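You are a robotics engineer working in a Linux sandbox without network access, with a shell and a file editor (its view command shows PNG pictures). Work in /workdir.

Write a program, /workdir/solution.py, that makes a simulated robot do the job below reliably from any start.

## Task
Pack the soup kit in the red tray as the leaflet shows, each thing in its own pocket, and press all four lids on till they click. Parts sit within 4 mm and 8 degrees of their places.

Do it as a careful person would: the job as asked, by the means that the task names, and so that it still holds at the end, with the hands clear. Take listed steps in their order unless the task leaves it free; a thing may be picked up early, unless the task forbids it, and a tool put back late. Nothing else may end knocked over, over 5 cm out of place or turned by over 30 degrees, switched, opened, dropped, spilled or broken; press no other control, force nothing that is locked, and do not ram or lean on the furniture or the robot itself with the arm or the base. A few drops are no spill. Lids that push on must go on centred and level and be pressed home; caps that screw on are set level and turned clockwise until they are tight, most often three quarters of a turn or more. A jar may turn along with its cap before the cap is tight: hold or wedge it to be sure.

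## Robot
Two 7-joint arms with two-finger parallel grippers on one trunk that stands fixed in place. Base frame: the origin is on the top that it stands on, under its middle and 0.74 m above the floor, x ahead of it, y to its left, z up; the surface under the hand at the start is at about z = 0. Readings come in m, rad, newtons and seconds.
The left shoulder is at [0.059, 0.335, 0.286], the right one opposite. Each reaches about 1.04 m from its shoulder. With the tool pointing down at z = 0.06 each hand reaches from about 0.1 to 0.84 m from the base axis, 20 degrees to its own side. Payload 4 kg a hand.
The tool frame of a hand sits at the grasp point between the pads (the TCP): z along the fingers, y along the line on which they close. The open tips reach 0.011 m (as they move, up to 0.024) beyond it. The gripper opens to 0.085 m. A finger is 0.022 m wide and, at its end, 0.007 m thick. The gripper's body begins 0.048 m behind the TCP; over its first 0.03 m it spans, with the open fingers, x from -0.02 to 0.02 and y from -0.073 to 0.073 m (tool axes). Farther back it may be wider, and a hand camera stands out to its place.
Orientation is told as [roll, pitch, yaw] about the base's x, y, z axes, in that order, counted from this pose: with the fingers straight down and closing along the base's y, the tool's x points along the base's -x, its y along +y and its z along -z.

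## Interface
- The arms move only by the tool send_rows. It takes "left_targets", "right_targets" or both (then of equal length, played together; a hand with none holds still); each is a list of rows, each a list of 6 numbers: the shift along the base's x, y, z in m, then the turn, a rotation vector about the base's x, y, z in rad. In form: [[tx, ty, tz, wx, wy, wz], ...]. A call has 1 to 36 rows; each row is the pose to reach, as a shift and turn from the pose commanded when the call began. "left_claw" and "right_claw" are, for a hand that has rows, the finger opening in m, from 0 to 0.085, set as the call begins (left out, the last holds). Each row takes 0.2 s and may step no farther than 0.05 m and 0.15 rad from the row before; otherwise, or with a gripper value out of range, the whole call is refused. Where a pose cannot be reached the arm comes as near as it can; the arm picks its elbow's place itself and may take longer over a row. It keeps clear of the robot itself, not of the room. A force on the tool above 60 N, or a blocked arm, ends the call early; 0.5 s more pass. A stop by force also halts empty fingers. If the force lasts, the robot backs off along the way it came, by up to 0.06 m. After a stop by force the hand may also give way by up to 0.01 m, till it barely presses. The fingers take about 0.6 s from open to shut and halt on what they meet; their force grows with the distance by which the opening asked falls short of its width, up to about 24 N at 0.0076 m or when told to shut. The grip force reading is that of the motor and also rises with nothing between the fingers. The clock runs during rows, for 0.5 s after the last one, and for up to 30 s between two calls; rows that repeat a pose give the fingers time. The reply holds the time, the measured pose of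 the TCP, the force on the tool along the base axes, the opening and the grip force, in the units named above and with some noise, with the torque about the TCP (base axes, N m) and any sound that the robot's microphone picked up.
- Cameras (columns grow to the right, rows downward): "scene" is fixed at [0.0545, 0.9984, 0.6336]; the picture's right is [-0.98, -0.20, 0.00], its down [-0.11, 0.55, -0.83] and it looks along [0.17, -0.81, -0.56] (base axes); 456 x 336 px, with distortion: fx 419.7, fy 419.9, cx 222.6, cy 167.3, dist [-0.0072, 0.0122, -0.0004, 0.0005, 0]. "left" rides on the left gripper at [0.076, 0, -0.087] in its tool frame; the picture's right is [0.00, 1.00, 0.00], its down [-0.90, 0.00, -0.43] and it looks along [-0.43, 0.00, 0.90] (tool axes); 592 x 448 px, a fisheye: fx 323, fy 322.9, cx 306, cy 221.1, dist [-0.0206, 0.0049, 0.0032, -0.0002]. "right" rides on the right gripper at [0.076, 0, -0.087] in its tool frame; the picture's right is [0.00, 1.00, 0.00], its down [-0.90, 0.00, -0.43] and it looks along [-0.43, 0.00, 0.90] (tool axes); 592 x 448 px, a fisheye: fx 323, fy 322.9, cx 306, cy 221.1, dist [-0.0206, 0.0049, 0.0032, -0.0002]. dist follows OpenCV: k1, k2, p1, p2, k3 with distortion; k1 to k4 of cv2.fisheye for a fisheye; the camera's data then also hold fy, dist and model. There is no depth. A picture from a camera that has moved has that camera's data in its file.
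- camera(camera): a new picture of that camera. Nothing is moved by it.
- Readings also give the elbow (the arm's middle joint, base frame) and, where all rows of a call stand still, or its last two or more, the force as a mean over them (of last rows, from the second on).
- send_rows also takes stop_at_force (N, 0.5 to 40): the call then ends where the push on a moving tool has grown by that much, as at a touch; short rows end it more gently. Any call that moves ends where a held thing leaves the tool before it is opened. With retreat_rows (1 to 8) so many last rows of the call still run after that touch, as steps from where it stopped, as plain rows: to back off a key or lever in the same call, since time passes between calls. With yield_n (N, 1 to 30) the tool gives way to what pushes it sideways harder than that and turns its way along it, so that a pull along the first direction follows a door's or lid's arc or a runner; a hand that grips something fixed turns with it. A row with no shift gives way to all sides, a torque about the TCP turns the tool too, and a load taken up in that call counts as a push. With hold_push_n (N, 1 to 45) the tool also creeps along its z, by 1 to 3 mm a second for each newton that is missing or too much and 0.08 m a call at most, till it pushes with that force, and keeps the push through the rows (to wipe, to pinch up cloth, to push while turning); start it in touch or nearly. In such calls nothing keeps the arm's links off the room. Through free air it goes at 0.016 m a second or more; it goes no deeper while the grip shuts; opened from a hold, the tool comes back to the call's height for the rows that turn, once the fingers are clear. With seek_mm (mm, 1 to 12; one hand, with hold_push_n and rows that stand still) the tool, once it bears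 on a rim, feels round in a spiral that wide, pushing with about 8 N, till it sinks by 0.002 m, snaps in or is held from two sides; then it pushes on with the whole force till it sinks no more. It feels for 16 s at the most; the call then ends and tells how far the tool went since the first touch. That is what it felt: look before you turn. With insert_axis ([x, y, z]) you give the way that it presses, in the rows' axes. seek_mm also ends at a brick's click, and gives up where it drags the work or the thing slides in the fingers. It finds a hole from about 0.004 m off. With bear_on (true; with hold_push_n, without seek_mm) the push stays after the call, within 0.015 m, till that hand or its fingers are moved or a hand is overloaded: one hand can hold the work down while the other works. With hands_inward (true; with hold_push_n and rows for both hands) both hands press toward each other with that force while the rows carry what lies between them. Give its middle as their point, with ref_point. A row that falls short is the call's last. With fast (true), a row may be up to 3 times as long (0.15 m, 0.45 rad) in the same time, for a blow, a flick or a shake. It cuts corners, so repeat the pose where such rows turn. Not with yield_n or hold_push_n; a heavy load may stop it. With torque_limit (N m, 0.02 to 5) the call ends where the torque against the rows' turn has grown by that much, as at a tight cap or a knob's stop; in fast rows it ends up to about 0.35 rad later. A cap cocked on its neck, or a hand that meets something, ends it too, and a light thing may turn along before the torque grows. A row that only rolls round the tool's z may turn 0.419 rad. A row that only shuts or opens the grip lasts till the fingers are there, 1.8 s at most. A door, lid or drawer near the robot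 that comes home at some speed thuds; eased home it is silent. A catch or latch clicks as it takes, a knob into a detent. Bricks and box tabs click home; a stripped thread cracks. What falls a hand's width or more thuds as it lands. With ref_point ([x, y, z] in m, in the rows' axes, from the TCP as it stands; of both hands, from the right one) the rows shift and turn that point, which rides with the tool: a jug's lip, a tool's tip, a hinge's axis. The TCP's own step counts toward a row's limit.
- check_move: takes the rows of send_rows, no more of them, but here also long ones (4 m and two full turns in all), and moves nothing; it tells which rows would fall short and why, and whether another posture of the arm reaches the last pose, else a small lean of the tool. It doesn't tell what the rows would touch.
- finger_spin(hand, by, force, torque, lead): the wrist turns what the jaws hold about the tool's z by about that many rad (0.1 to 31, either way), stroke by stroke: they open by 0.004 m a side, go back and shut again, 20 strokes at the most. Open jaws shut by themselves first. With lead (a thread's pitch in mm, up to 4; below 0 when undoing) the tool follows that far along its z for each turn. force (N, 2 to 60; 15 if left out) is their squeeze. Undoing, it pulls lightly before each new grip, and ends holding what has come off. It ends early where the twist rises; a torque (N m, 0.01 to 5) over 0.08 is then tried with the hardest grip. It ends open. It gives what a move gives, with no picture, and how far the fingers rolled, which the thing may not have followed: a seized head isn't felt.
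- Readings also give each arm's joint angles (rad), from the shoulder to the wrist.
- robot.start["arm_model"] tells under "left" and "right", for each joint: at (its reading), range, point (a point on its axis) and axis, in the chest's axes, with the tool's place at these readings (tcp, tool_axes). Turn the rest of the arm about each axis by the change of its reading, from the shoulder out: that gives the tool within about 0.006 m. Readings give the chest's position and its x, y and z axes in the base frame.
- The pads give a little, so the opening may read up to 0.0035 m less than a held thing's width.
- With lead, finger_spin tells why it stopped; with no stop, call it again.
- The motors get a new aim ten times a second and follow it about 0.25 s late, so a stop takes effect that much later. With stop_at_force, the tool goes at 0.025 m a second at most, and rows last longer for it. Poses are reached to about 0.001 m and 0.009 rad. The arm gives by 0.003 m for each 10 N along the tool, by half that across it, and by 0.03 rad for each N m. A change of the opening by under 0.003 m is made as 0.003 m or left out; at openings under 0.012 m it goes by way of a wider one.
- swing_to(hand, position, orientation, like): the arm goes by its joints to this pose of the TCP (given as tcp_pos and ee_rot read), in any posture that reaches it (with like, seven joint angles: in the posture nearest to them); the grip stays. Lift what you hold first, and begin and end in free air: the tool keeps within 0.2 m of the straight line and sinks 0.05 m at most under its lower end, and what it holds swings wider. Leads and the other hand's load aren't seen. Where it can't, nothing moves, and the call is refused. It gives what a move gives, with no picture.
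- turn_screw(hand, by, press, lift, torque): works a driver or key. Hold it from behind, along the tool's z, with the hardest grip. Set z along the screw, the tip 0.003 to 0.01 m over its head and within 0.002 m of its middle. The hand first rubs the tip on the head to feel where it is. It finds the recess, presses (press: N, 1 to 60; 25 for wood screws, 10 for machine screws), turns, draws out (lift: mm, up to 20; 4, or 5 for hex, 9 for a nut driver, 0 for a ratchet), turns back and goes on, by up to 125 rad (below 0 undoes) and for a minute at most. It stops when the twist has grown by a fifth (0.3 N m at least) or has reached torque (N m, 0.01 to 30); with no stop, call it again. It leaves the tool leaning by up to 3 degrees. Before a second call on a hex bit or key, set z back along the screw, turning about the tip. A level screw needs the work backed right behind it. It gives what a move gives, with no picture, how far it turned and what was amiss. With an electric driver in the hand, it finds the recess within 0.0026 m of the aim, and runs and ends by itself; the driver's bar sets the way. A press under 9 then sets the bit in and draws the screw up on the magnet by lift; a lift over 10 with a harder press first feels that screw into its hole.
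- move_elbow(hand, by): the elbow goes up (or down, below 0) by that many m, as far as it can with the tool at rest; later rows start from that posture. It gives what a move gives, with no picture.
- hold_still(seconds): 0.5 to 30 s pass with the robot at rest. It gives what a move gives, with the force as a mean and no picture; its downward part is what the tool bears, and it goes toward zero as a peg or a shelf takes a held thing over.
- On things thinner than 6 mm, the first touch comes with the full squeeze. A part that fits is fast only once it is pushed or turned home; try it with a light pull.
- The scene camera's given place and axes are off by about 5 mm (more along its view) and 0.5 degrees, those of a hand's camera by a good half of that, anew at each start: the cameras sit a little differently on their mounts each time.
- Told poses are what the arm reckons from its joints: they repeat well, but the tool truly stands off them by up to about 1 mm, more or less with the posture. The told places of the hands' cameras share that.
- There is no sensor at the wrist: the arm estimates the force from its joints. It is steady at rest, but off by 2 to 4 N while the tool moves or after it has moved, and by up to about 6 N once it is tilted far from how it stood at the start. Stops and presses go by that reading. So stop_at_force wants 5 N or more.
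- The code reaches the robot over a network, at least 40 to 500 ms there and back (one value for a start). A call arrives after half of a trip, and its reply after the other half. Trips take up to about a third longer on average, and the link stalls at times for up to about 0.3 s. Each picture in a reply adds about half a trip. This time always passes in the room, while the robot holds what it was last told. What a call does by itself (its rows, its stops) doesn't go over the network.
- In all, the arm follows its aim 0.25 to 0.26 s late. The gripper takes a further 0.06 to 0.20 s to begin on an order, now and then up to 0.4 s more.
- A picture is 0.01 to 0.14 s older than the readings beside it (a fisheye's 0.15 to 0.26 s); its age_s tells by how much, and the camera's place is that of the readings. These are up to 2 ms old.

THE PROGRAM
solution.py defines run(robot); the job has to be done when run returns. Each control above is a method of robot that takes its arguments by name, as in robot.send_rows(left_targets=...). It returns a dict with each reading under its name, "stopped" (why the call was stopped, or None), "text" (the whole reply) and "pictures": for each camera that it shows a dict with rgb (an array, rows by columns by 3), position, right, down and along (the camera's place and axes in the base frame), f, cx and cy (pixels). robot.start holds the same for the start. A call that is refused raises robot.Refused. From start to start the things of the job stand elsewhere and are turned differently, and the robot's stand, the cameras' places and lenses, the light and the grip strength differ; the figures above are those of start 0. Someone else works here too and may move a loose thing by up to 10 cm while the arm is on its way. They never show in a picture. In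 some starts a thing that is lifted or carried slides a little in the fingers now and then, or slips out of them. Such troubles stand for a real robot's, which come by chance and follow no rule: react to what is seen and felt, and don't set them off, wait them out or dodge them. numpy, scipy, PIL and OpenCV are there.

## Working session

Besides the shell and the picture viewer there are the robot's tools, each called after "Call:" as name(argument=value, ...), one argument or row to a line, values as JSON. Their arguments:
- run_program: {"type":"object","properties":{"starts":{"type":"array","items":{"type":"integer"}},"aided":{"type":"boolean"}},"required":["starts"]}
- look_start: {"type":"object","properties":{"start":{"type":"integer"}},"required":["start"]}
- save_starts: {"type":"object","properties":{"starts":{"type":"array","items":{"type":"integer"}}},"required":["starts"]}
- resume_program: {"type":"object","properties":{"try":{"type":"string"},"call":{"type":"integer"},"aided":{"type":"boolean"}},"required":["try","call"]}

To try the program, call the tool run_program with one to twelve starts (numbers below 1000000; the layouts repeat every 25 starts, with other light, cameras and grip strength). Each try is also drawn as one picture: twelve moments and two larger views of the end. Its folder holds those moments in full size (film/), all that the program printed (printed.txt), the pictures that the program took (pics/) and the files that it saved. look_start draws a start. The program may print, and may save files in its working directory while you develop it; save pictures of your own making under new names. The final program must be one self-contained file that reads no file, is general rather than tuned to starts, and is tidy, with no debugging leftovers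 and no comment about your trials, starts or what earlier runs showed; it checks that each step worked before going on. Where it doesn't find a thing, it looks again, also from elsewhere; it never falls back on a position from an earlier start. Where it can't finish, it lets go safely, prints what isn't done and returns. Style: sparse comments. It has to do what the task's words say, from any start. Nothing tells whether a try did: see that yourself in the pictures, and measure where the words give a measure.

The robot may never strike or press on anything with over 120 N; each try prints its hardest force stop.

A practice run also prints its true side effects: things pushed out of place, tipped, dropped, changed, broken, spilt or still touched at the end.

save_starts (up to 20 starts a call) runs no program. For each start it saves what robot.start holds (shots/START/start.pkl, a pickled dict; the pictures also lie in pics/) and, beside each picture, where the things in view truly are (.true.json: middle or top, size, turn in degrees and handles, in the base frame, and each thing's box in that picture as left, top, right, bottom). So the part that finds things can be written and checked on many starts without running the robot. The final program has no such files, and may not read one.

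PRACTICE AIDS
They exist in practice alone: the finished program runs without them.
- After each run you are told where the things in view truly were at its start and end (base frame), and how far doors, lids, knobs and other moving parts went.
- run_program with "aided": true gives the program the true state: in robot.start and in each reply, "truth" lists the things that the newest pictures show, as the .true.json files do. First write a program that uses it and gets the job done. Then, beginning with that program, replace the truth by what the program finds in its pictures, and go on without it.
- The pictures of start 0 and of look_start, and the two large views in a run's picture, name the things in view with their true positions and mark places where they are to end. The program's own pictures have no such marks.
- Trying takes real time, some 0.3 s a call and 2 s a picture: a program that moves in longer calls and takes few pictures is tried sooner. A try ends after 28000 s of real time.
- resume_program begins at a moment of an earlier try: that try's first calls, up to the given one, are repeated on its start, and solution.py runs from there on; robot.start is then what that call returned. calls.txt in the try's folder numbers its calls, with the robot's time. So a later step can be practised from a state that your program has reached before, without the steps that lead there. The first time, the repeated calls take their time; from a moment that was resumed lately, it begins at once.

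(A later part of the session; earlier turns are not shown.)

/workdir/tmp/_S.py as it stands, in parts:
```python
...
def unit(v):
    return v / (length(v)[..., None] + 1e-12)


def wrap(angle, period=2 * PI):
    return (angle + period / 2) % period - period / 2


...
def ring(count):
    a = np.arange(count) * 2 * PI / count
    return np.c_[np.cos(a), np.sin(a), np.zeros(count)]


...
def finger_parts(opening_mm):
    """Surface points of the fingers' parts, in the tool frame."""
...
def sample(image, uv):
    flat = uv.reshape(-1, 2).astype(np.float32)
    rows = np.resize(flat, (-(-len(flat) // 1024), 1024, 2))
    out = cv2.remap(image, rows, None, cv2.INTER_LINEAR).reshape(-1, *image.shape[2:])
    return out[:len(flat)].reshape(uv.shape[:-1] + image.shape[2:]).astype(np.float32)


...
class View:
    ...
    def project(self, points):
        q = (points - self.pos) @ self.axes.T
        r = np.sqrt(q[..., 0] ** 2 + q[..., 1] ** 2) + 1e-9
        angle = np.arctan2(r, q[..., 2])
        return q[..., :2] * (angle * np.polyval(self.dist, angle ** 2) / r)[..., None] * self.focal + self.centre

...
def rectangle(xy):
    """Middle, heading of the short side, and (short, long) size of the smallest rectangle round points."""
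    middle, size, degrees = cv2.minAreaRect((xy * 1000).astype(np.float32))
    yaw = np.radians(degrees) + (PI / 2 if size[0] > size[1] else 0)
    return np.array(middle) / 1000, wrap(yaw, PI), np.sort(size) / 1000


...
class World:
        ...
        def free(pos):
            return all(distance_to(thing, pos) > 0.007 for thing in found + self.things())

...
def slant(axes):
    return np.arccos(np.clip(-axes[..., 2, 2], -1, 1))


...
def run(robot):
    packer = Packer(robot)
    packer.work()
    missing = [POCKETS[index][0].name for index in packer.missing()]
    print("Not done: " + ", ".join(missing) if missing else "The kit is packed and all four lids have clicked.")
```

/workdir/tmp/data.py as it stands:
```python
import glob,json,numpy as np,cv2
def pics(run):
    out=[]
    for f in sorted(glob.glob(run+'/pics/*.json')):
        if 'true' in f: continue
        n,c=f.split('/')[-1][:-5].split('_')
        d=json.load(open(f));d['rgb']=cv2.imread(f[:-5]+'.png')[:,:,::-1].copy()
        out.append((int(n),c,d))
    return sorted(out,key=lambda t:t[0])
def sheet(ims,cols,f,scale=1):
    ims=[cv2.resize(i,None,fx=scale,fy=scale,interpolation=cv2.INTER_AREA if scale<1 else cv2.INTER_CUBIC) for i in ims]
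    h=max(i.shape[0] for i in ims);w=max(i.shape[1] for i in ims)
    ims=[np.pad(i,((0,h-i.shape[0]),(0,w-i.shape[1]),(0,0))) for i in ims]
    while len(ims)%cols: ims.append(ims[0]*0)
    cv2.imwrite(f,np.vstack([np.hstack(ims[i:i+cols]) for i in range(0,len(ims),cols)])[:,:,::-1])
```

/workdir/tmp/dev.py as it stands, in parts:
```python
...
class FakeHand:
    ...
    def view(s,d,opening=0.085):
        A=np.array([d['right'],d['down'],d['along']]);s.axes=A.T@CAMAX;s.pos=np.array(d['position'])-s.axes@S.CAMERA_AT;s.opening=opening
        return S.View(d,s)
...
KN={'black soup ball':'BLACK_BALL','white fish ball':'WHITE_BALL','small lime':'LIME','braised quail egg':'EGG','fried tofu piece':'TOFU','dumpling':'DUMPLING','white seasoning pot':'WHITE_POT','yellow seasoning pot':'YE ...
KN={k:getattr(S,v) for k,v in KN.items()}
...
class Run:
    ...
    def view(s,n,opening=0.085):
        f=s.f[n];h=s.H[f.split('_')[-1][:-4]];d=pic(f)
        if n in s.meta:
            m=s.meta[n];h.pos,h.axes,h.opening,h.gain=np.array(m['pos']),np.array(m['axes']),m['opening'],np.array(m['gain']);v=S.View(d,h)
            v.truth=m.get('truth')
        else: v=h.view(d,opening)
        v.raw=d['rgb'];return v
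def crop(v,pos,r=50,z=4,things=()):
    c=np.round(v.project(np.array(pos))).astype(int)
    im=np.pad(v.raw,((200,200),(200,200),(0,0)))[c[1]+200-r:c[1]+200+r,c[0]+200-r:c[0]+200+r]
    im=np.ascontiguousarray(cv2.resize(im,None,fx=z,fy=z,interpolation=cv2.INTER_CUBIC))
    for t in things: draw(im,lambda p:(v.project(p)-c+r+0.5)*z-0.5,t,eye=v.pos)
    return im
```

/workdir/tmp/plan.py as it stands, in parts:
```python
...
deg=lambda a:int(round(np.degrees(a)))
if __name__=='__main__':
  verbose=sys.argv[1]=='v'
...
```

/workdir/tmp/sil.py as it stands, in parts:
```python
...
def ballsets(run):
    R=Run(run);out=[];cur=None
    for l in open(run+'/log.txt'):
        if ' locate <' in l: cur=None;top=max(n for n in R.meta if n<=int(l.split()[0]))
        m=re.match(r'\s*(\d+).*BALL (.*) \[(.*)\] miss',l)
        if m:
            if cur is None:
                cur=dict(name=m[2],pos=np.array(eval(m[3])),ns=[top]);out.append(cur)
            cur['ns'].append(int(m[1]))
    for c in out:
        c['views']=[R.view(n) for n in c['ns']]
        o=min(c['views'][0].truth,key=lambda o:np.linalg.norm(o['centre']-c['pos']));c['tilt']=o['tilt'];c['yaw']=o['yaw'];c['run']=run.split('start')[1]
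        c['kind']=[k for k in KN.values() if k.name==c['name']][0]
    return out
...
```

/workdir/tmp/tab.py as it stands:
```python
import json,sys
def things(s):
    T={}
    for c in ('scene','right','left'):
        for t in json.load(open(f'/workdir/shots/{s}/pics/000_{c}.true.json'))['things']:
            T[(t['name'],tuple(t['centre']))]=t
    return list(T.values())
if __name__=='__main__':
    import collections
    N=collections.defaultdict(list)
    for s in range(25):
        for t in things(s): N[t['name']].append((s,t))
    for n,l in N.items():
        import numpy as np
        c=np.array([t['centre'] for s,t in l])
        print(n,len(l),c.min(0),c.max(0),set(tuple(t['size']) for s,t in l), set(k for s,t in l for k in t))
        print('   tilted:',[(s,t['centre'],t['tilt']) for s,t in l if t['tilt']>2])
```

Call:
run_program(
  starts=[1,9,18,21,4,22],
  aided=true,
)

```text
start 1: the program ran to its end; ended at 886 s after 618 calls; force stops 0; side effects: none; picture: runs/047_start1/film.png
truly, at the start (base frame, m): black soup ball middle [0.223, 0.283, 0.023], turned -129.0 degrees; black soup ball middle [0.147, 0.288, 0.013], turned -58.0 degrees; black soup ball middle [0.156, 0.461, 0.013], turned 84.0 degrees; white fish ball middle [0.311, 0.334, 0.023], turned -89.0 degrees; white fish ball middle [0.312, 0.407, 0.023], turned -78.0 degrees; white fish ball middle [0.31, 0.479, 0.023], turned -83.0 degrees; fried tofu piece middle [0.391, 0.331, 0.022], turned -115.0 degrees; fried tofu piece middle [0.455, 0.472, 0.022], turned -27.0 degrees; dumpling middle [0.48, 0.366, 0.024], turned -164.0 degrees; dumpling middle [0.458, 0.422, 0.024], turned 5.0 degrees; small lime middle [0.328, 0.566, 0.013], turned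 56.0 degrees; braised quail egg middle [0.55, 0.453, 0.011], turned 51.0 degrees; white seasoning pot middle [0.24, 0.209, 0.023], turned -136.0 degrees; yellow seasoning pot middle [0.161, 0.104, 0.013], turned 84.0 degrees; blue seasoning pot middle [0.15, 0.383, 0.013], turned -151.0 degrees; pot lid middle [0.252, -0.064, 0.015], turned 73.0 degrees
truly, at the end (base frame, m): black soup ball middle [0.223, 0.283, 0.023], turned -129.0 degrees; black soup ball middle [0.241, 0.061, 0.023], turned 152.0 degrees; black soup ball middle [0.239, 0.131, 0.023], turned -34.0 degrees; white fish ball middle [0.311, 0.334, 0.023], turned -89.0 degrees; white fish ball middle [0.312, 0.407, 0.023], turned -78.0 degrees; white fish ball middle [0.322, 0.482, 0.023], turned 102.0 degrees; fried tofu piece middle [0.391, 0.331, 0.022], turned -115.0 degrees; fried tofu piece middle [0.455, 0.472, 0.022], turned -27.0 degrees; dumpling middle [0.48, 0.366, 0.024], turned -164.0 degrees; dumpling middle [0.421, 0.378, 0.024], turned -1.0 degrees; small lime middle [0.372, 0.439, 0.023], turned 144.0 degrees; braised quail egg middle [0.395, 0.431, 0.022], turned -11.0 degrees; white seasoning pot middle [0.24, 0.209, 0.023], turned -136.0 degrees; yellow seasoning pot middle [0.161, 0.104, 0.013], turned 84.0 degrees; blue seasoning pot middle [0.15, 0.383, 0.013], turned -151.0 degrees; pot lid middle [0.252, -0.064, 0.015], turned 73.0 degrees
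calls 618 t 886.3 cpu 76

start 9: the program ran to its end; ended at 872 s after 617 calls; force stops 0; side effects: none; picture: runs/047_start9/film.png
truly, at the start (base frame, m): black soup ball middle [0.262, 0.171, 0.023], turned 116.0 degrees; black soup ball middle [0.162, 0.33, 0.013], turned -155.0 degrees; black soup ball middle [0.23, 0.482, 0.023], turned -78.0 degrees; white fish ball middle [0.311, 0.334, 0.023], turned -89.0 degrees; white fish ball middle [0.312, 0.407, 0.023], turned -78.0 degrees; white fish ball middle [0.134, 0.493, 0.013], turned 24.0 degrees; fried tofu piece middle [0.391, 0.331, 0.022], turned -115.0 degrees; fried tofu piece middle [0.484, 0.516, 0.022], turned 97.0 degrees; dumpling middle [0.49, 0.323, 0.024], turned -74.0 degrees; dumpling middle [0.403, 0.41, 0.024], turned 77.0 degrees; small lime middle [0.348, 0.592, 0.013], turned -175.0 degrees; braised quail egg middle [0.574, 0.419, 0.012], turned -97.0 degrees; white seasoning pot middle [0.171, 0.419, 0.013], turned 71.0 degrees; yellow seasoning pot middle [0.213, 0.064, 0.023], turned 125.0 degrees; blue seasoning pot middle [0.183, 0.264, 0.02], turned -49.0 degrees; pot lid middle [0.216, -0.019, 0.015], turned 178.0 degrees
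truly, at the end (base frame, m): black soup ball middle [0.262, 0.171, 0.023], turned 116.0 degrees; black soup ball middle [0.24, 0.311, 0.023], turned 84.0 degrees; black soup ball middle [0.249, 0.241, 0.023], turned -139.0 degrees; white fish ball middle [0.311, 0.334, 0.023], turned -89.0 degrees; white fish ball middle [0.348, 0.38, 0.023], turned -108.0 degrees; white fish ball middle [0.134, 0.493, 0.013], turned 24.0 degrees; fried tofu piece middle [0.391, 0.331, 0.022], turned -115.0 degrees; fried tofu piece middle [0.484, 0.516, 0.022], turned 97.0 degrees; dumpling middle [0.49, 0.323, 0.024], turned -74.0 degrees; dumpling middle [0.403, 0.41, 0.024], turned 77.0 degrees; small lime middle [0.361, 0.461, 0.023], turned 66.0 degrees; braised quail egg middle [0.471, 0.44, 0.022], turned -65.0 degrees; white seasoning pot middle [0.171, 0.419, 0.013], turned 71.0 degrees; yellow seasoning pot middle [0.213, 0.064, 0.023], turned 125.0 degrees; blue seasoning pot middle [0.183, 0.264, 0.02], turned -49.0 degrees; pot lid middle [0.216, -0.019, 0.015], turned 178.0 degrees
calls 617 t 872.4 cpu 93

start 18: the program ran to its end; ended at 904 s after 626 calls; force stops 0; side effects: none; picture: runs/047_start18/film.png
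truly, at the start (base frame, m): black soup ball middle [0.174, 0.201, 0.013], turned 155.0 degrees; black soup ball middle [0.152, 0.377, 0.013], turned -109.0 degrees; black soup ball middle [0.229, 0.382, 0.023], turned -78.0 degrees; white fish ball middle [0.311, 0.235, 0.023], turned -89.0 degrees; white fish ball middle [0.142, 0.13, 0.013], turned 103.0 degrees; white fish ball middle [0.31, 0.379, 0.023], turned -83.0 degrees; fried tofu piece middle [0.391, 0.231, 0.022], turned -115.0 degrees; fried tofu piece middle [0.391, 0.304, 0.022], turned -99.0 degrees; dumpling middle [0.466, 0.253, 0.024], turned 29.0 degrees; dumpling middle [0.446, 0.454, 0.014], turned 179.0 degrees; small lime middle [0.314, 0.438, 0.013], turned 0.0 degrees; braised quail egg middle [0.497, 0.393, 0.022], turned -103.0 degrees; white seasoning pot middle [0.16, 0.071, 0.013], turned 29.0 degrees; yellow seasoning pot middle [0.161, -0.048, 0.013], turned -140.0 degrees; blue seasoning pot middle [0.299, 0.288, 0.023], turned 68.0 degrees; pot lid middle [0.219, -0.15, 0.015], turned -136.0 degrees
truly, at the end (base frame, m): black soup ball middle [0.24, 0.161, 0.023], turned -25.0 degrees; black soup ball middle [0.24, 0.241, 0.023], turned 117.0 degrees; black soup ball middle [0.229, 0.382, 0.023], turned -78.0 degrees; white fish ball middle [0.239, 0.09, 0.023], turned -75.0 degrees; white fish ball middle [0.142, 0.13, 0.013], turned 103.0 degrees; white fish ball middle [0.31, 0.379, 0.023], turned -83.0 degrees; fried tofu piece middle [0.391, 0.231, 0.022], turned -115.0 degrees; fried tofu piece middle [0.391, 0.304, 0.022], turned -99.0 degrees; dumpling middle [0.466, 0.253, 0.024], turned 29.0 degrees; dumpling middle [0.446, 0.454, 0.014], turned 179.0 degrees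; small lime middle [0.391, 0.371, 0.023], turned 0.0 degrees; braised quail egg middle [0.45, 0.351, 0.022], turned -102.0 degrees; white seasoning pot middle [0.16, 0.071, 0.013], turned 29.0 degrees; yellow seasoning pot middle [0.161, -0.048, 0.013], turned -140.0 degrees; blue seasoning pot middle [0.299, 0.288, 0.023], turned 68.0 degrees; pot lid middle [0.219, -0.15, 0.015], turned -136.0 degrees
calls 626 t 904.3 cpu 92

start 21: the program ran to its end; ended at 852 s after 606 calls; force stops 0; side effects: none; picture: runs/047_start21/film.png
truly, at the start (base frame, m): black soup ball middle [0.258, 0.309, 0.023], turned -101.0 degrees; black soup ball middle [0.138, 0.475, 0.013], turned -84.0 degrees; black soup ball middle [0.155, 0.311, 0.013], turned -162.0 degrees; white fish ball middle [0.152, 0.182, 0.013], turned -178.0 degrees; white fish ball middle [0.312, 0.407, 0.023], turned -78.0 degrees; white fish ball middle [0.31, 0.479, 0.023], turned -83.0 degrees; fried tofu piece middle [0.391, 0.331, 0.022], turned -115.0 degrees; fried tofu piece middle [0.503, 0.534, 0.017], turned -98.0 degrees; dumpling middle [0.491, 0.328, 0.024], turned 131.0 degrees; dumpling middle [0.545, 0.464, 0.014], turned 101.0 degrees; small lime middle [0.313, 0.553, 0.013], turned 155.0 degrees; braised quail egg middle [0.438, 0.486, 0.022], turned -93.0 degrees; white seasoning pot middle [0.168, 0.249, 0.013], turned -75.0 degrees; yellow seasoning pot middle [0.179, -0.078, 0.018], turned 160.0 degrees; blue seasoning pot middle [0.146, 0.397, 0.013], turned 168.0 degrees; pot lid middle [0.119, 0.032, 0.005], turned 117.0 degrees
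truly, at the end (base frame, m): black soup ball middle [0.258, 0.309, 0.023], turned -101.0 degrees; black soup ball middle [0.24, 0.24, 0.023], turned 173.0 degrees; black soup ball middle [0.239, 0.17, 0.023], turned 21.0 degrees; white fish ball middle [0.152, 0.182, 0.013], turned -178.0 degrees; white fish ball middle [0.312, 0.407, 0.023], turned -78.0 degrees; white fish ball middle [0.43, 0.461, 0.023], turned 114.0 degrees; fried tofu piece middle [0.391, 0.331, 0.022], turned -115.0 degrees; fried tofu piece middle [0.503, 0.534, 0.017], turned -98.0 degrees; dumpling middle [0.491, 0.328, 0.024], turned 131.0 degrees; dumpling middle [0.545, 0.464, 0.014], turned 101.0 degrees; small lime middle [0.37, 0.441, 0.023], turned -23.0 degrees; braised quail egg middle [0.42, 0.39, 0.022], turned -91.0 degrees; white seasoning pot middle [0.168, 0.249, 0.013], turned -75.0 degrees; yellow seasoning pot middle [0.179, -0.078, 0.018], turned 160.0 degrees; blue seasoning pot middle [0.146, 0.397, 0.013], turned 168.0 degrees; pot lid middle [0.119, 0.032, 0.005], turned 117.0 degrees
calls 606 t 852.0 cpu 98

start 4: the program ran to its end; ended at 1012 s after 597 calls; force stops 0; side effects: none; picture: runs/047_start4/film.png
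truly, at the start (base frame, m): black soup ball middle [0.245, 0.222, 0.023], turned 147.0 degrees; black soup ball middle [0.139, 0.264, 0.013], turned 106.0 degrees; black soup ball middle [0.15, 0.337, 0.013], turned -159.0 degrees; white fish ball middle [0.311, 0.335, 0.023], turned -89.0 degrees; white fish ball middle [0.312, 0.408, 0.023], turned -78.0 degrees; white fish ball middle [0.31, 0.479, 0.023], turned -83.0 degrees; fried tofu piece middle [0.391, 0.331, 0.022], turned -115.0 degrees; fried tofu piece middle [0.525, 0.42, 0.018], turned 176.0 degrees; dumpling middle [0.477, 0.361, 0.024], turned 132.0 degrees; dumpling middle [0.465, 0.414, 0.024], turned -2.0 degrees; small lime middle [0.369, 0.534, 0.013], turned -173.0 degrees; braised quail egg middle [0.489, 0.485, 0.022], turned -37.0 degrees; white seasoning pot middle [0.172, 0.2, 0.013], turned 44.0 degrees; yellow seasoning pot middle [0.131, -0.04, 0.013], turned 172.0 degrees; blue seasoning pot middle [0.244, 0.491, 0.023], turned -29.0 degrees; pot lid middle [0.134, 0.117, 0.005], turned -100.0 degrees
truly, at the end (base frame, m): black soup ball middle [0.245, 0.222, 0.023], turned 147.0 degrees; black soup ball middle [0.239, 0.289, 0.023], turned 3.0 degrees; black soup ball middle [0.24, 0.148, 0.023], turned 33.0 degrees; white fish ball middle [0.311, 0.335, 0.023], turned -89.0 degrees; white fish ball middle [0.312, 0.408, 0.023], turned -78.0 degrees; white fish ball middle [0.411, 0.389, 0.023], turned 114.0 degrees; fried tofu piece middle [0.391, 0.331, 0.022], turned -115.0 degrees; fried tofu piece middle [0.525, 0.42, 0.018], turned 176.0 degrees; dumpling middle [0.477, 0.361, 0.024], turned 132.0 degrees; dumpling middle [0.465, 0.414, 0.024], turned -2.0 degrees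; small lime middle [0.371, 0.44, 0.023], turned 23.0 degrees; braised quail egg middle [0.43, 0.47, 0.022], turned -34.0 degrees; white seasoning pot middle [0.172, 0.2, 0.013], turned 44.0 degrees; yellow seasoning pot middle [0.131, -0.04, 0.013], turned 172.0 degrees; blue seasoning pot middle [0.244, 0.491, 0.023], turned -29.0 degrees; pot lid middle [0.134, 0.117, 0.005], turned -100.0 degrees
calls 597 t 1011.5 cpu 76

start 22: the program ran to its end; ended at 866 s after 630 calls; force stops 0; side effects: none; picture: runs/047_start22/film.png
truly, at the start (base frame, m): black soup ball middle [0.296, 0.247, 0.023], turned 165.0 degrees; black soup ball middle [0.229, 0.307, 0.023], turned -93.0 degrees; black soup ball middle [0.229, 0.382, 0.023], turned -78.0 degrees; white fish ball middle [0.136, 0.1, 0.013], turned 92.0 degrees; white fish ball middle [0.312, 0.308, 0.023], turned -78.0 degrees; white fish ball middle [0.31, 0.379, 0.023], turned -83.0 degrees; fried tofu piece middle [0.38, 0.25, 0.022], turned -115.0 degrees; fried tofu piece middle [0.474, 0.357, 0.022], turned 175.0 degrees; dumpling middle [0.454, 0.27, 0.024], turned -116.0 degrees; dumpling middle [0.479, 0.455, 0.014], turned 171.0 degrees; small lime middle [0.178, 0.429, 0.013], turned 71.0 degrees; braised quail egg middle [0.529, 0.313, 0.011], turned -131.0 degrees; white seasoning pot middle [0.165, 0.262, 0.013], turned -133.0 degrees; yellow seasoning pot middle [0.198, 0.053, 0.023], turned -15.0 degrees; blue seasoning pot middle [0.173, 0.172, 0.013], turned 99.0 degrees; pot lid middle [0.145, -0.054, 0.005], turned -149.0 degrees
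truly, at the end (base frame, m): black soup ball middle [0.31, 0.24, 0.023], turned 164.0 degrees; black soup ball middle [0.229, 0.307, 0.023], turned -93.0 degrees; black soup ball middle [0.24, 0.208, 0.023], turned 53.0 degrees; white fish ball middle [0.136, 0.1, 0.013], turned 92.0 degrees; white fish ball middle [0.312, 0.308, 0.023], turned -78.0 degrees; white fish ball middle [0.239, 0.14, 0.023], turned -97.0 degrees; fried tofu piece middle [0.38, 0.25, 0.022], turned -115.0 degrees; fried tofu piece middle [0.474, 0.357, 0.022], turned 175.0 degrees; dumpling middle [0.454, 0.27, 0.024], turned -116.0 degrees; dumpling middle [0.479, 0.455, 0.014], turned 171.0 degrees; small lime middle [0.369, 0.34, 0.023], turned -48.0 degrees; braised quail egg middle [0.421, 0.319, 0.021], turned 154.0 degrees; white seasoning pot middle [0.165, 0.262, 0.013], turned -133.0 degrees; yellow seasoning pot middle [0.198, 0.053, 0.023], turned -15.0 degrees; blue seasoning pot middle [0.173, 0.172, 0.013], turned 99.0 degrees; pot lid middle [0.145, -0.054, 0.005], turned -149.0 degrees
calls 630 t 866.2 cpu 86
```

```bash
cd /workdir/tmp && cat ../runs/047_*/texts.txt | cut -c1-200 | head; grep -h "ROUTE" ../runs/047_*/log.txt | cut -c1-250 | head -5; cat > show.py <<'E'
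from dev import *
def showsets(run):
    R=Run(run);out=[]
    for l in open(run+'/log.txt'):
        if ' TRUE ' in l:
            out.append(dict(json.loads(l.split(' TRUE ')[1]),run=run.split('start')[1],views=[],hold=[]))
        if ' SHOW ' in l:
            d=json.loads(l.split(' SHOW ')[1]);c=out[-1];c['kind']=[k for k in KN.values() if k.name==d['kind']][0]
            v=R.view(int(l.split()[0]));v.hp,v.ha,v.ho=np.array(d['pos']),np.array(d['axes']),d['opening'];v.ball=v.hp+v.ha@d['offset'];c['views'].append(v);c['gaxes']=np.array(d['gaxes']);c['offset']=np.array(d['offset'])
    return [c for c in out if c['views']]
if __name__=='__main__':
    rows=[]
    for s in sys.argv[2:]:
        for c in showsets('/workdir/runs/047_start%s'%s):
            if c['kind'].name.split()[0] not in sys.argv[1]: continue
            ims=[crop(v,v.ball,r=58,z=1) for v in c['views'][:24:2]]
            cv2.putText(ims[0],'%s t%d'%(s,c['tilt']),(2,12),0,.4,(255,255,0))
            rows.append(np.hstack(ims+[0*ims[0]]*(12-len(ims))))
    cv2.imwrite('o.png',np.vstack(rows)[:,:,::-1])
    cv2.imwrite('o2.png',np.hstack([c['views'][k].raw for k in (3,9)])[:,:,::-1])
E
python3 show.py lime 1 9 18 21 4 22
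```

```text
296 send_rows ["stopped in row 20 (left hand): the force on the tool changed by as much as was asked; the commanded pose now lies on the row's line, as far along as the tool got"]
297 send_rows ["stopped in row 4 (left hand): the force on the tool changed by as much as was asked; the commanded pose now lies on the row's line, as far along as the tool got"]
298 send_rows ["stopped in row 4 (left hand): the force on the tool changed by as much as was asked; the commanded pose now lies on the row's line, as far along as the tool got"]
309 send_rows ['right hand out of reach, approached as far as the arm can: row 1 (row 1: joint 4 at its end (1 is at the shoulder); short by 0.004 m and 0.017 rad)']
311 send_rows ['right hand out of reach, approached as far as the arm can: row 1 (row 1: joint 4 at its end (1 is at the shoulder); short by 0.004 m and 0.017 rad)']
313 send_rows ['right hand out of reach, approached as far as the arm can: row 1 (row 1: joint 4 at its end (1 is at the shoulder); short by 0.004 m and 0.017 rad)']
326 send_rows ['right hand out of reach, approached as far as the arm can: row 7 (row 7: joint 4 at its end (1 is at the shoulder); short by 0.008 m and 0.0 rad)']
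```

View /workdir/tmp/o.png

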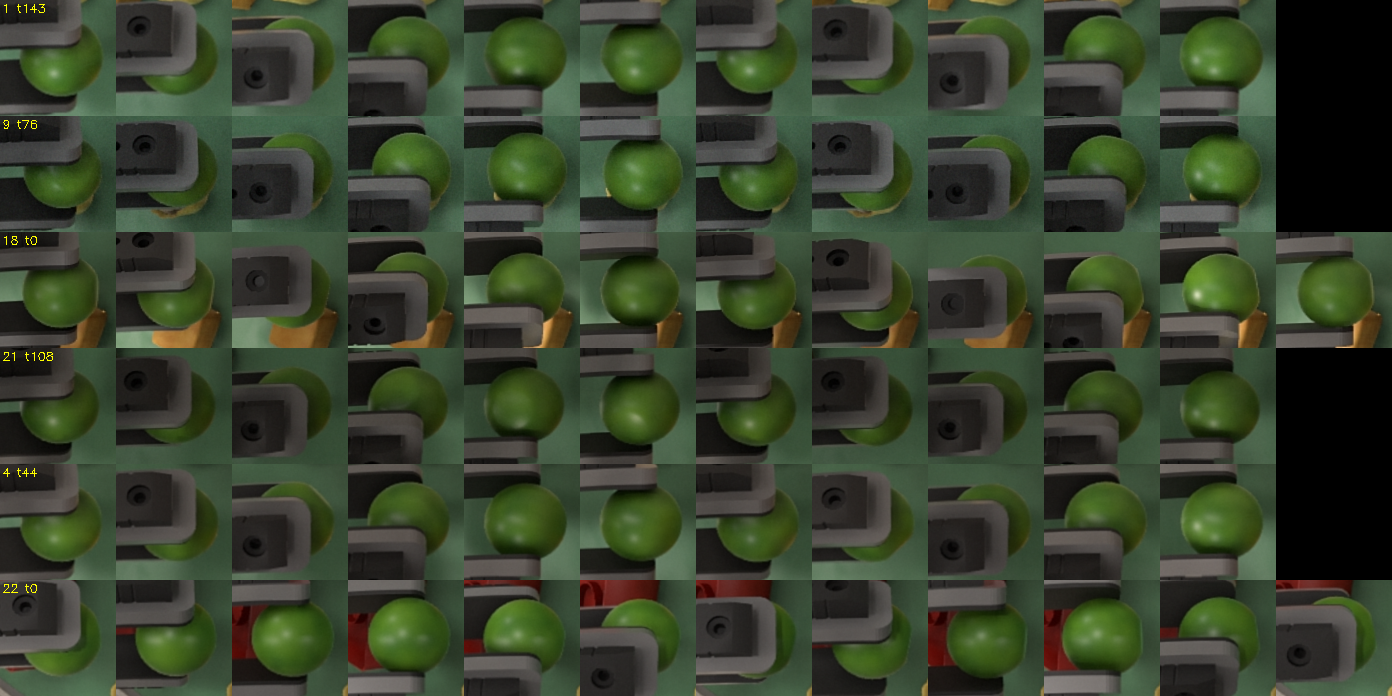

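View /workdir/tmp/o2.png

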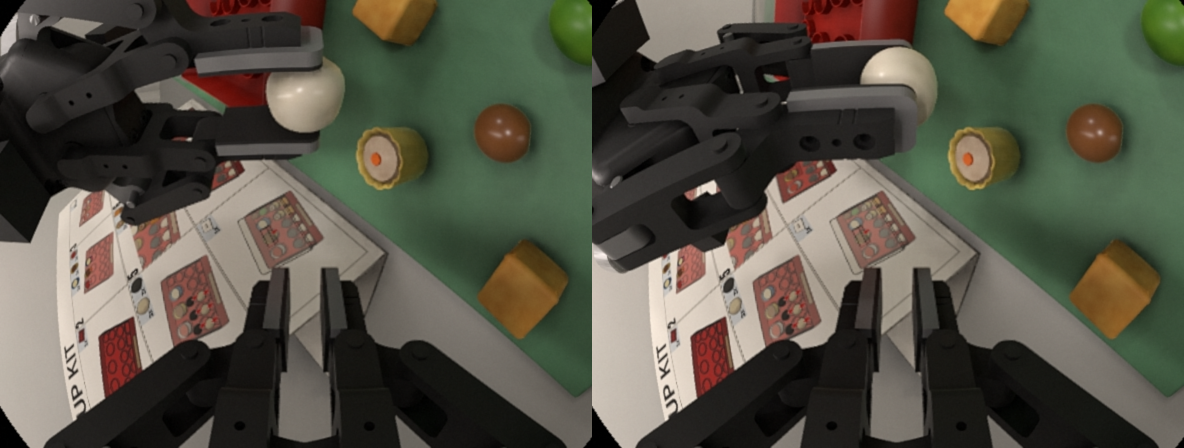

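```bash
cd /workdir/tmp && cat > show2.py <<'E'
from show import *
import pickle
N=72
def silhouette(v,kind):
    R0=kind.half[0];pos=v.ball.copy()
    hidden=np.zeros(v.free.shape,np.uint8);back=hidden.copy()
    parts=S.finger_parts(round(v.ho*1000))
    near=((v.pos-v.hp)@v.ha[:,1])
    for k,part in enumerate(parts):
        front=(k<4)==(near>0) or abs(near)<0.02
        cv2.fillConvexPoly(hidden if front else back,cv2.convexHull(v.project(v.hp+part@v.ha.T).astype(np.int32)),1)
    hidden=cv2.dilate(hidden,np.ones((9,9)));back=cv2.dilate(back,np.ones((9,9)))
    c=S.ring(N)
    for it in range(4):
        ray=S.unit(pos-v.pos);a=S.unit(v.ha[:,2]-ray*(ray@v.ha[:,2]));b=np.cross(ray,a)
        u=c[:,:1]*a+c[:,1:2]*b
        s=R0/np.linalg.norm(pos-v.pos);u=u*np.sqrt(1-s*s)-ray*s
        r=R0+np.arange(-0.003,0.0026,0.0001)
        uv=v.project(pos+r[None,:,None]*u[:,None])
        rgb=S.sample(v.rgb,uv)
        ok=S.sample(hidden,uv[:,30])==0;bk=S.sample(back,uv[:,30])>0
        t=np.sqrt(rgb)@S.OPPONENTS*[1,2.5,2.5]
        g=np.linalg.norm(t[:,6:]-t[:,:-6],axis=2)
        k=g.argmax(1)
        w=np.clip(g-g.max(1,keepdims=True)*0.6,0,None)*(abs(np.arange(g.shape[1])-k[:,None])<10)
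        rr=w@r[3:-3]/(w.sum(1)+1e-9)
        A=np.c_[c[:,:2],np.ones(N)];W=ok*1.0
        for _ in range(10):
            x=np.linalg.lstsq(np.vstack([A*W[:,None],np.diag([.05,.05,1])]),np.r_[rr*W,0,0,R0],rcond=None)[0];W=ok/np.sqrt(1+((rr-A@x)/0.0002)**2)
        pos=pos+x[0]*a+x[1]*b
    return dict(u=u@v.ha,res=rr-A@x,g=g.max(1),ok=ok,back=bk,pos=(pos-v.ball)@v.ha,R=x[2],ray=ray@v.ha)
def chart(c):
    im=np.full((150,300,3),128,np.uint8)
    for P in c['P']:
        for u,r,ok in zip(P['u'],P['res'],P['ok']):
            if ok:
                x=(np.arctan2(u[1],u[0])/2/np.pi+.5)*300;y=np.arccos(-u[2])/np.pi*150
                q=np.clip(r/0.001,-1,1);cv2.rectangle(im,(int(x-4),int(y-2)),(int(x+4),int(y+2)),(255,255*(1+q),255*(1+q)) if q<0 else (255*(1-q),255*(1-q),255),-1)
    cv2.putText(im,'%s %s t%d R%.1f'%(c['run'],c['kind'].name,c['tilt'],1000*np.median([P['R'] for P in c['P']])),(2,12),0,.45,(0,0,0))
    return np.pad(im,((2,2),(2,2),(0,0)))
if __name__=='__main__':
    rows=[];C=[]
    for s in (1,9,18,21,4,22):
        cs=showsets('/workdir/runs/047_start%s'%s)
        for c in cs: c['P']=[silhouette(v,c['kind']) for v in c['views']]
        ims=[chart(c) for c in cs];rows.append(np.hstack(ims+[0*ims[0]]*(5-len(ims))))
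    cv2.imwrite('o.png',np.vstack(rows)[:,:,::-1])
E
python3 show2.py
```

```text
(no output)
```

View /workdir/tmp/o.png

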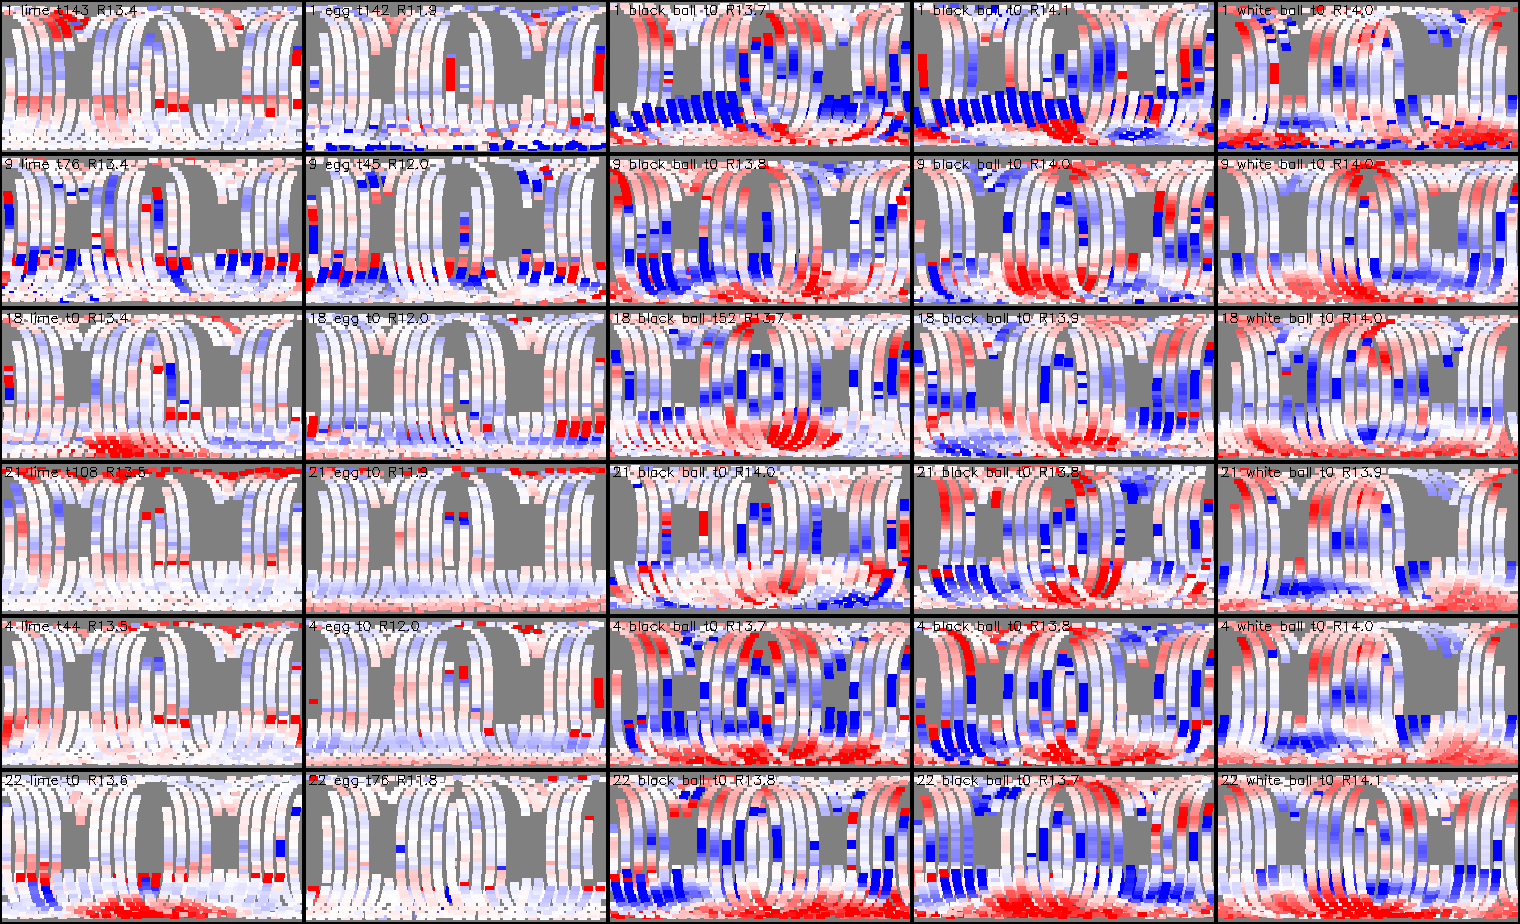

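```bash
cd /workdir/tmp && cat > show3.py <<'E'
from show2 import *
from scipy.optimize import least_squares
from scipy.spatial.transform import Rotation as Ro
def trueframe(c):
    T=[min(v.truth,key=lambda o:np.linalg.norm(o['centre']-v.ball)) for v in c['views']]
    tl=np.radians([o['tilt'] for o in T]);yw=np.radians([o['yaw'] for o in T]);A=np.array([v.ha for v in c['views']])
    def res(x):
        M=A@Ro.from_rotvec(x).as_matrix()
        return np.r_[np.arccos(np.clip(M[:,2,2],-1,1))-tl,0.3*S.wrap(np.arctan2(M[:,1,0],M[:,0,0])-yw)*np.hypot(M[:,1,0],M[:,0,0])]
    r=min((least_squares(res,x,loss='soft_l1',f_scale=.02) for x in Ro.random(12,random_state=0).as_rotvec()),key=lambda r:r.cost)
    return Ro.from_rotvec(r.x).as_matrix(),np.degrees(np.median(abs(r.fun)))
if __name__=='__main__':
    C=[]
    for s in (1,9,18,21,4,22):
        for c in showsets('/workdir/runs/047_start%s'%s):
            c['P']=[silhouette(v,c['kind']) for v in c['views']];c['F'],e=trueframe(c);f=-c['F'][:,2]
            up=c['gaxes'].T@-S.UP
            print(s,c['kind'].name.ljust(10),'t%3d'%c['tilt'],'grasp pitch %2.0f'%np.degrees(S.slant(c['gaxes'])),'foot in tool',f,'angle from nominal %.0f'%np.degrees(np.arccos(f@up)),'err %.1f'%e,'open %.1f'%(1000*c['views'][0].ho),'pos',np.median([P['pos'] for P in c['P']],0)*1000)
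            C.append(dict(run=s,name=c['kind'].name,tilt=c['tilt'],P=c['P'],F=c['F'],gaxes=c['gaxes']))
    pickle.dump(C,open('showC.pkl','wb'))
    rows=[]
    for name in ('lime','egg','black ball','white ball'):
        ims=[]
        for c in C:
            if c['name']==name:
                c2=dict(c,kind=[k for k in KN.values() if k.name==name][0],P=[dict(P,u=P['u']@c['F']*[1,1,-1]) for P in c['P']]);ims.append(cv2.resize(chart(c2),None,fx=.8,fy=.8))
        for k in range(0,len(ims),6): rows.append(np.hstack(ims[k:k+6]))
    cv2.imwrite('o.png',np.vstack(rows)[:,:,::-1])
E
python3 show3.py
```

```text
1 lime       t143 grasp pitch  0 foot in tool [-0.3  -0.51 -0.8 ] angle from nominal 144 err 0.1 open 26.4 pos [0.15 0.12 0.83]
1 egg        t142 grasp pitch  0 foot in tool [-0.13  0.62 -0.77] angle from nominal 141 err 0.1 open 23.9 pos [0.14 0.12 0.53]
1 black ball t  0 grasp pitch 24 foot in tool [0.41 0.01 0.91] angle from nominal 0 err 0.1 open 29.3 pos [-0.16 -0.11  1.24]
1 black ball t  0 grasp pitch 24 foot in tool [ 0.4  -0.    0.92] angle from nominal 0 err 0.1 open 28.3 pos [-0.29 -0.14  1.55]
1 white ball t  0 grasp pitch  0 foot in tool [-0.08 -0.1   0.99] angle from nominal 7 err 0.4 open 26.0 pos [0.16 0.27 1.16]
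9 lime       t 76 grasp pitch  0 foot in tool [ 0.66 -0.72  0.24] angle from nominal 76 err 0.1 open 26.4 pos [ 0.13 -0.01  1.23]
9 egg        t 45 grasp pitch  0 foot in tool [-0.24 -0.66  0.71] angle from nominal 45 err 0.1 open 23.8 pos [-0.28  0.06  1.02]
9 black ball t  0 grasp pitch 12 foot in tool [ 0.21 -0.01  0.98] angle from nominal 0 err 0.1 open 26.7 pos [-0.12  0.    0.41]
9 black ball t  0 grasp pitch 24 foot in tool [ 0.41 -0.    0.91] angle from nominal 0 err 0.1 open 26.1 pos [0.01 0.02 0.12]
9 white ball t  0 grasp pitch 12 foot in tool [0.2  0.02 0.98] angle from nominal 1 err 0.1 open 26.7 pos [0.04 0.13 0.32]
18 lime       t  0 grasp pitch 12 foot in tool [ 0.2  -0.1   0.98] angle from nominal 5 err 0.1 open 25.7 pos [-0.11  0.07  0.73]
18 egg        t  0 grasp pitch  0 foot in tool [-0.   -0.02  1.  ] angle from nominal 1 err 0.1 open 24.0 pos [-0.16 -0.01  0.58]
18 black ball t 52 grasp pitch  0 foot in tool [ 0.64 -0.47  0.61] angle from nominal 52 err 0.1 open 27.5 pos [0.15 0.25 0.86]
18 black ball t  0 grasp pitch 24 foot in tool [ 0.41 -0.    0.91] angle from nominal 0 err 0.1 open 28.4 pos [ 0.03  0.03 -0.42]
18 white ball t  0 grasp pitch  0 foot in tool [0. 0. 1.] angle from nominal 0 err 0.1 open 28.7 pos [-0.03 -0.01  0.19]
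21 lime       t108 grasp pitch  0 foot in tool [-0.88 -0.36 -0.3 ] angle from nominal 107 err 0.1 open 26.4 pos [-0.4   0.15  0.43]
21 egg        t  0 grasp pitch  0 foot in tool [-0. -0.  1.] angle from nominal 0 err 0.1 open 23.1 pos [-0.09  0.01  0.46]
21 black ball t  0 grasp pitch 24 foot in tool [0.41 0.01 0.91] angle from nominal 1 err 0.1 open 27.5 pos [-0.26  0.13  1.73]
21 black ball t  0 grasp pitch 24 foot in tool [ 0.4  -0.    0.92] angle from nominal 0 err 0.1 open 26.8 pos [-0.16  0.21  1.19]
21 white ball t  0 grasp pitch  0 foot in tool [ 0.   -0.01  1.  ] angle from nominal 1 err 0.1 open 26.0 pos [-0.49  0.29  0.13]
4 lime       t 44 grasp pitch  0 foot in tool [-0.69 -0.04  0.72] angle from nominal 44 err 0.1 open 26.3 pos [-0.01 -0.01  0.89]
4 egg        t  0 grasp pitch  0 foot in tool [ 0. -0.  1.] angle from nominal 0 err 0.1 open 23.7 pos [0.1  0.01 0.6 ]
4 black ball t  0 grasp pitch 24 foot in tool [ 0.41 -0.    0.91] angle from nominal 0 err 0.1 open 28.9 pos [-0.1  -0.09  0.41]
4 black ball t  0 grasp pitch 24 foot in tool [0.41 0.   0.91] angle from nominal 0 err 0.1 open 26.3 pos [0.01 0.02 0.23]
4 white ball t  0 grasp pitch  0 foot in tool [ 0. -0.  1.] angle from nominal 0 err 0.1 open 26.3 pos [0.01 0.03 1.03]
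22 lime       t  0 grasp pitch 12 foot in tool [ 0.21 -0.    0.98] angle from nominal 0 err 0.1 open 26.8 pos [0.09 0.04 0.36]
22 egg        t 76 grasp pitch  0 foot in tool [-0.97 -0.    0.22] angle from nominal 77 err 0.1 open 23.1 pos [-0.02 -0.05 -0.81]
22 black ball t  0 grasp pitch  0 foot in tool [ 0.01 -0.03  1.  ] angle from nominal 2 err 0.1 open 26.8 pos [-0.4  -0.31  0.38]
22 black ball t  0 grasp pitch  0 foot in tool [-0.  0.  1.] angle from nominal 0 err 0.1 open 28.3 pos [0.14 0.23 0.36]
22 white ball t  0 grasp pitch 12 foot in tool [ 0.21 -0.01  0.98] angle from nominal 0 err 0.1 open 27.9 pos [-0.15 -0.23  0.68]
```

View /workdir/tmp/o.png

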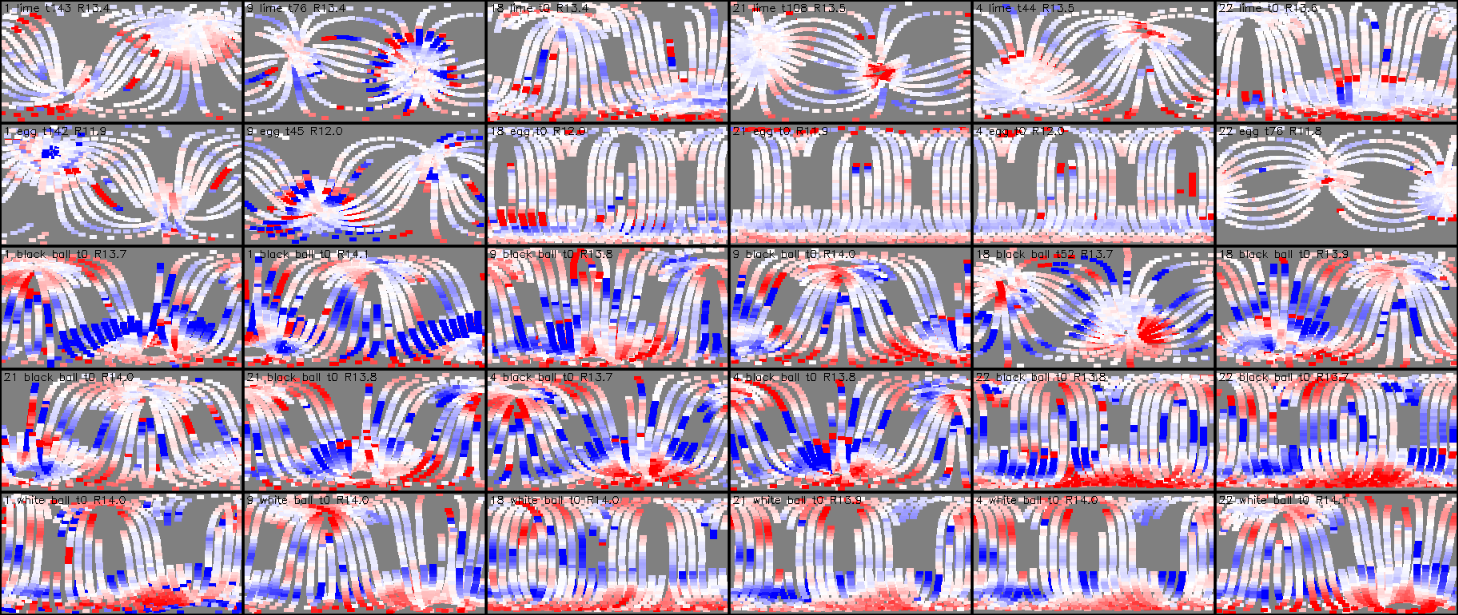

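```bash
cd /workdir/tmp && cat > show4.py <<'E'
from show3 import *
def edges(v,kind,centre,dil=7):
    R0=kind.half[0]
    hidden=np.zeros(v.free.shape,np.uint8);back=hidden.copy()
    near=((v.pos-v.hp)@v.ha[:,1])
    for k,part in enumerate(S.finger_parts(round(v.ho*1000))):
        front=(k<4)==(near>0) or abs(near)<0.02
        cv2.fillConvexPoly(hidden if front else back,cv2.convexHull(v.project(v.hp+part@v.ha.T).astype(np.int32)),1)
    hidden=cv2.dilate(hidden,np.ones((dil,dil)));back=cv2.dilate(back,np.ones((dil,dil)))
    c=S.ring(N);pos=centre
    ray=S.unit(pos-v.pos);a=S.unit(v.ha[:,2]-ray*(ray@v.ha[:,2]));b=np.cross(ray,a)
    u=c[:,:1]*a+c[:,1:2]*b
    s=R0/np.linalg.norm(pos-v.pos);u=u*np.sqrt(1-s*s)-ray*s
    r=R0+np.arange(-0.0025,0.0021,0.0001)
    uv=v.project(pos+r[None,:,None]*u[:,None]);rgb=S.sample(v.rgb,uv)
    t=np.sqrt(rgb)@S.OPPONENTS*[1,2.5,2.5]
    g=np.linalg.norm(t[:,6:]-t[:,:-6],axis=2);k=g.argmax(1)
    w=np.clip(g-g.max(1,keepdims=True)*0.6,0,None)*(abs(np.arange(g.shape[1])-k[:,None])<10)
    rr=w@r[3:-3]/(w.sum(1)+1e-9)
    return dict(u=u@v.ha,side=c[:,1],r=rr,g=g.max(1),ok=S.sample(hidden,uv[:,25])==0,back=S.sample(back,uv[:,25])>0,b=b,ray=ray@v.ha)
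def measure(c):
    x=np.zeros(4);E=None
    for it in range(4):
        E=[edges(v,c['kind'],v.ball+v.ha@x[:3]+(0 if E is None else E[0]['b']*x[3])) for v in c['views']]
        ok=np.concatenate([e['ok'] for e in E]);A=np.vstack([np.c_[e['u'],e['side'],np.ones(N)] for e in E])[ok];r=np.concatenate([e['r'] for e in E])[ok];W=np.ones(len(r))
        for _ in range(10):
            d=np.linalg.lstsq(A*W[:,None],r*W,rcond=None)[0];W=1/np.sqrt(1+((r-A@d)/0.0003)**2)
        x+=d[:4]
    for e in E: e['res']=e['r']-np.c_[e['u'],e['side'],np.ones(N)]@d;e['R']=d[4]
    return E,x,np.median(abs(r-A@d))
if __name__=='__main__':
    C=[]
    for s in (1,9,18,21,4,22):
        for c in showsets('/workdir/runs/047_start%s'%s):
            E,x,m=measure(c);F,_=trueframe(c)
            print(s,c['kind'].name,x*1000,'mad %.2f'%(m*1000))
            C.append(dict(run=s,name=c['kind'].name,tilt=c['tilt'],P=E,F=F,gaxes=c['gaxes']))
    pickle.dump(C,open('showC.pkl','wb'))
    rows=[]
    for name in ('lime','egg'):
      for own in (0,1):
        ims=[]
        for c in C:
            if c['name']==name:
                c2=dict(c,kind=[k for k in KN.values() if k.name==name][0],P=[dict(P,u=P['u']@c['F']*[1,1,-1] if own else P['u']) for P in c['P']]);ims.append(cv2.resize(chart(c2),None,fx=.8,fy=.8))
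        rows.append(np.hstack(ims))
    cv2.imwrite('o.png',np.vstack(rows)[:,:,::-1])
E
python3 show4.py
```

```text
1 lime [ 0.39  0.03  0.7  -1.13] mad 0.20
1 egg [ 0.39 -0.11  0.44 -1.33] mad 0.20
1 black ball [-0.55  0.02  1.28 -0.53] mad 0.46
1 black ball [-0.4  -0.32  1.54 -0.25] mad 0.44
1 white ball [ 0.    0.16  1.35 -0.92] mad 0.45
9 lime [-0.66 -0.2   1.22 -1.09] mad 0.23
9 egg [ 0.2  -0.16  0.96 -1.05] mad 0.19
9 black ball [-0.56 -0.26  0.57 -0.32] mad 0.45
9 black ball [ 0.9  -0.12  0.18 -0.17] mad 0.45
9 white ball [ 0.41  0.2   0.36 -0.41] mad 0.41
18 lime [-0.42  0.01  0.69  0.44] mad 0.27
18 egg [-0.46 -0.05  0.47  0.31] mad 0.20
18 black ball [-0.05  0.12  0.82 -0.66] mad 0.34
18 black ball [ 0.6   0.46 -0.4  -1.22] mad 0.38
18 white ball [-0.    0.36  0.26 -1.08] mad 0.41
21 lime [-0.68  0.33  0.32  0.09] mad 0.16
21 egg [-0.2   0.07  0.37  0.02] mad 0.19
21 black ball [-0.29  0.09  1.6   0.51] mad 0.34
21 black ball [-0.39  0.26  1.29  0.43] mad 0.40
21 white ball [-1.08  0.31  0.35  0.13] mad 0.41
4 lime [-0.16 -0.19  0.81 -0.33] mad 0.20
4 egg [ 0.01 -0.05  0.57 -0.35] mad 0.15
4 black ball [ 0.51  0.02  0.52 -1.78] mad 0.53
4 black ball [ 0.31 -0.25  0.28 -1.9 ] mad 0.45
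4 white ball [ 0.32  0.35  1.1  -0.31] mad 0.43
22 lime [ 0.46  0.08  0.32 -0.48] mad 0.15
22 egg [ 0.1  -0.14 -0.9  -0.39] mad 0.18
22 black ball [-0.78 -0.15  0.31 -0.66] mad 0.51
22 black ball [ 0.44 -0.15  0.54 -0.47] mad 0.46
22 white ball [-0.19 -0.3   0.64 -0.74] mad 0.43
```

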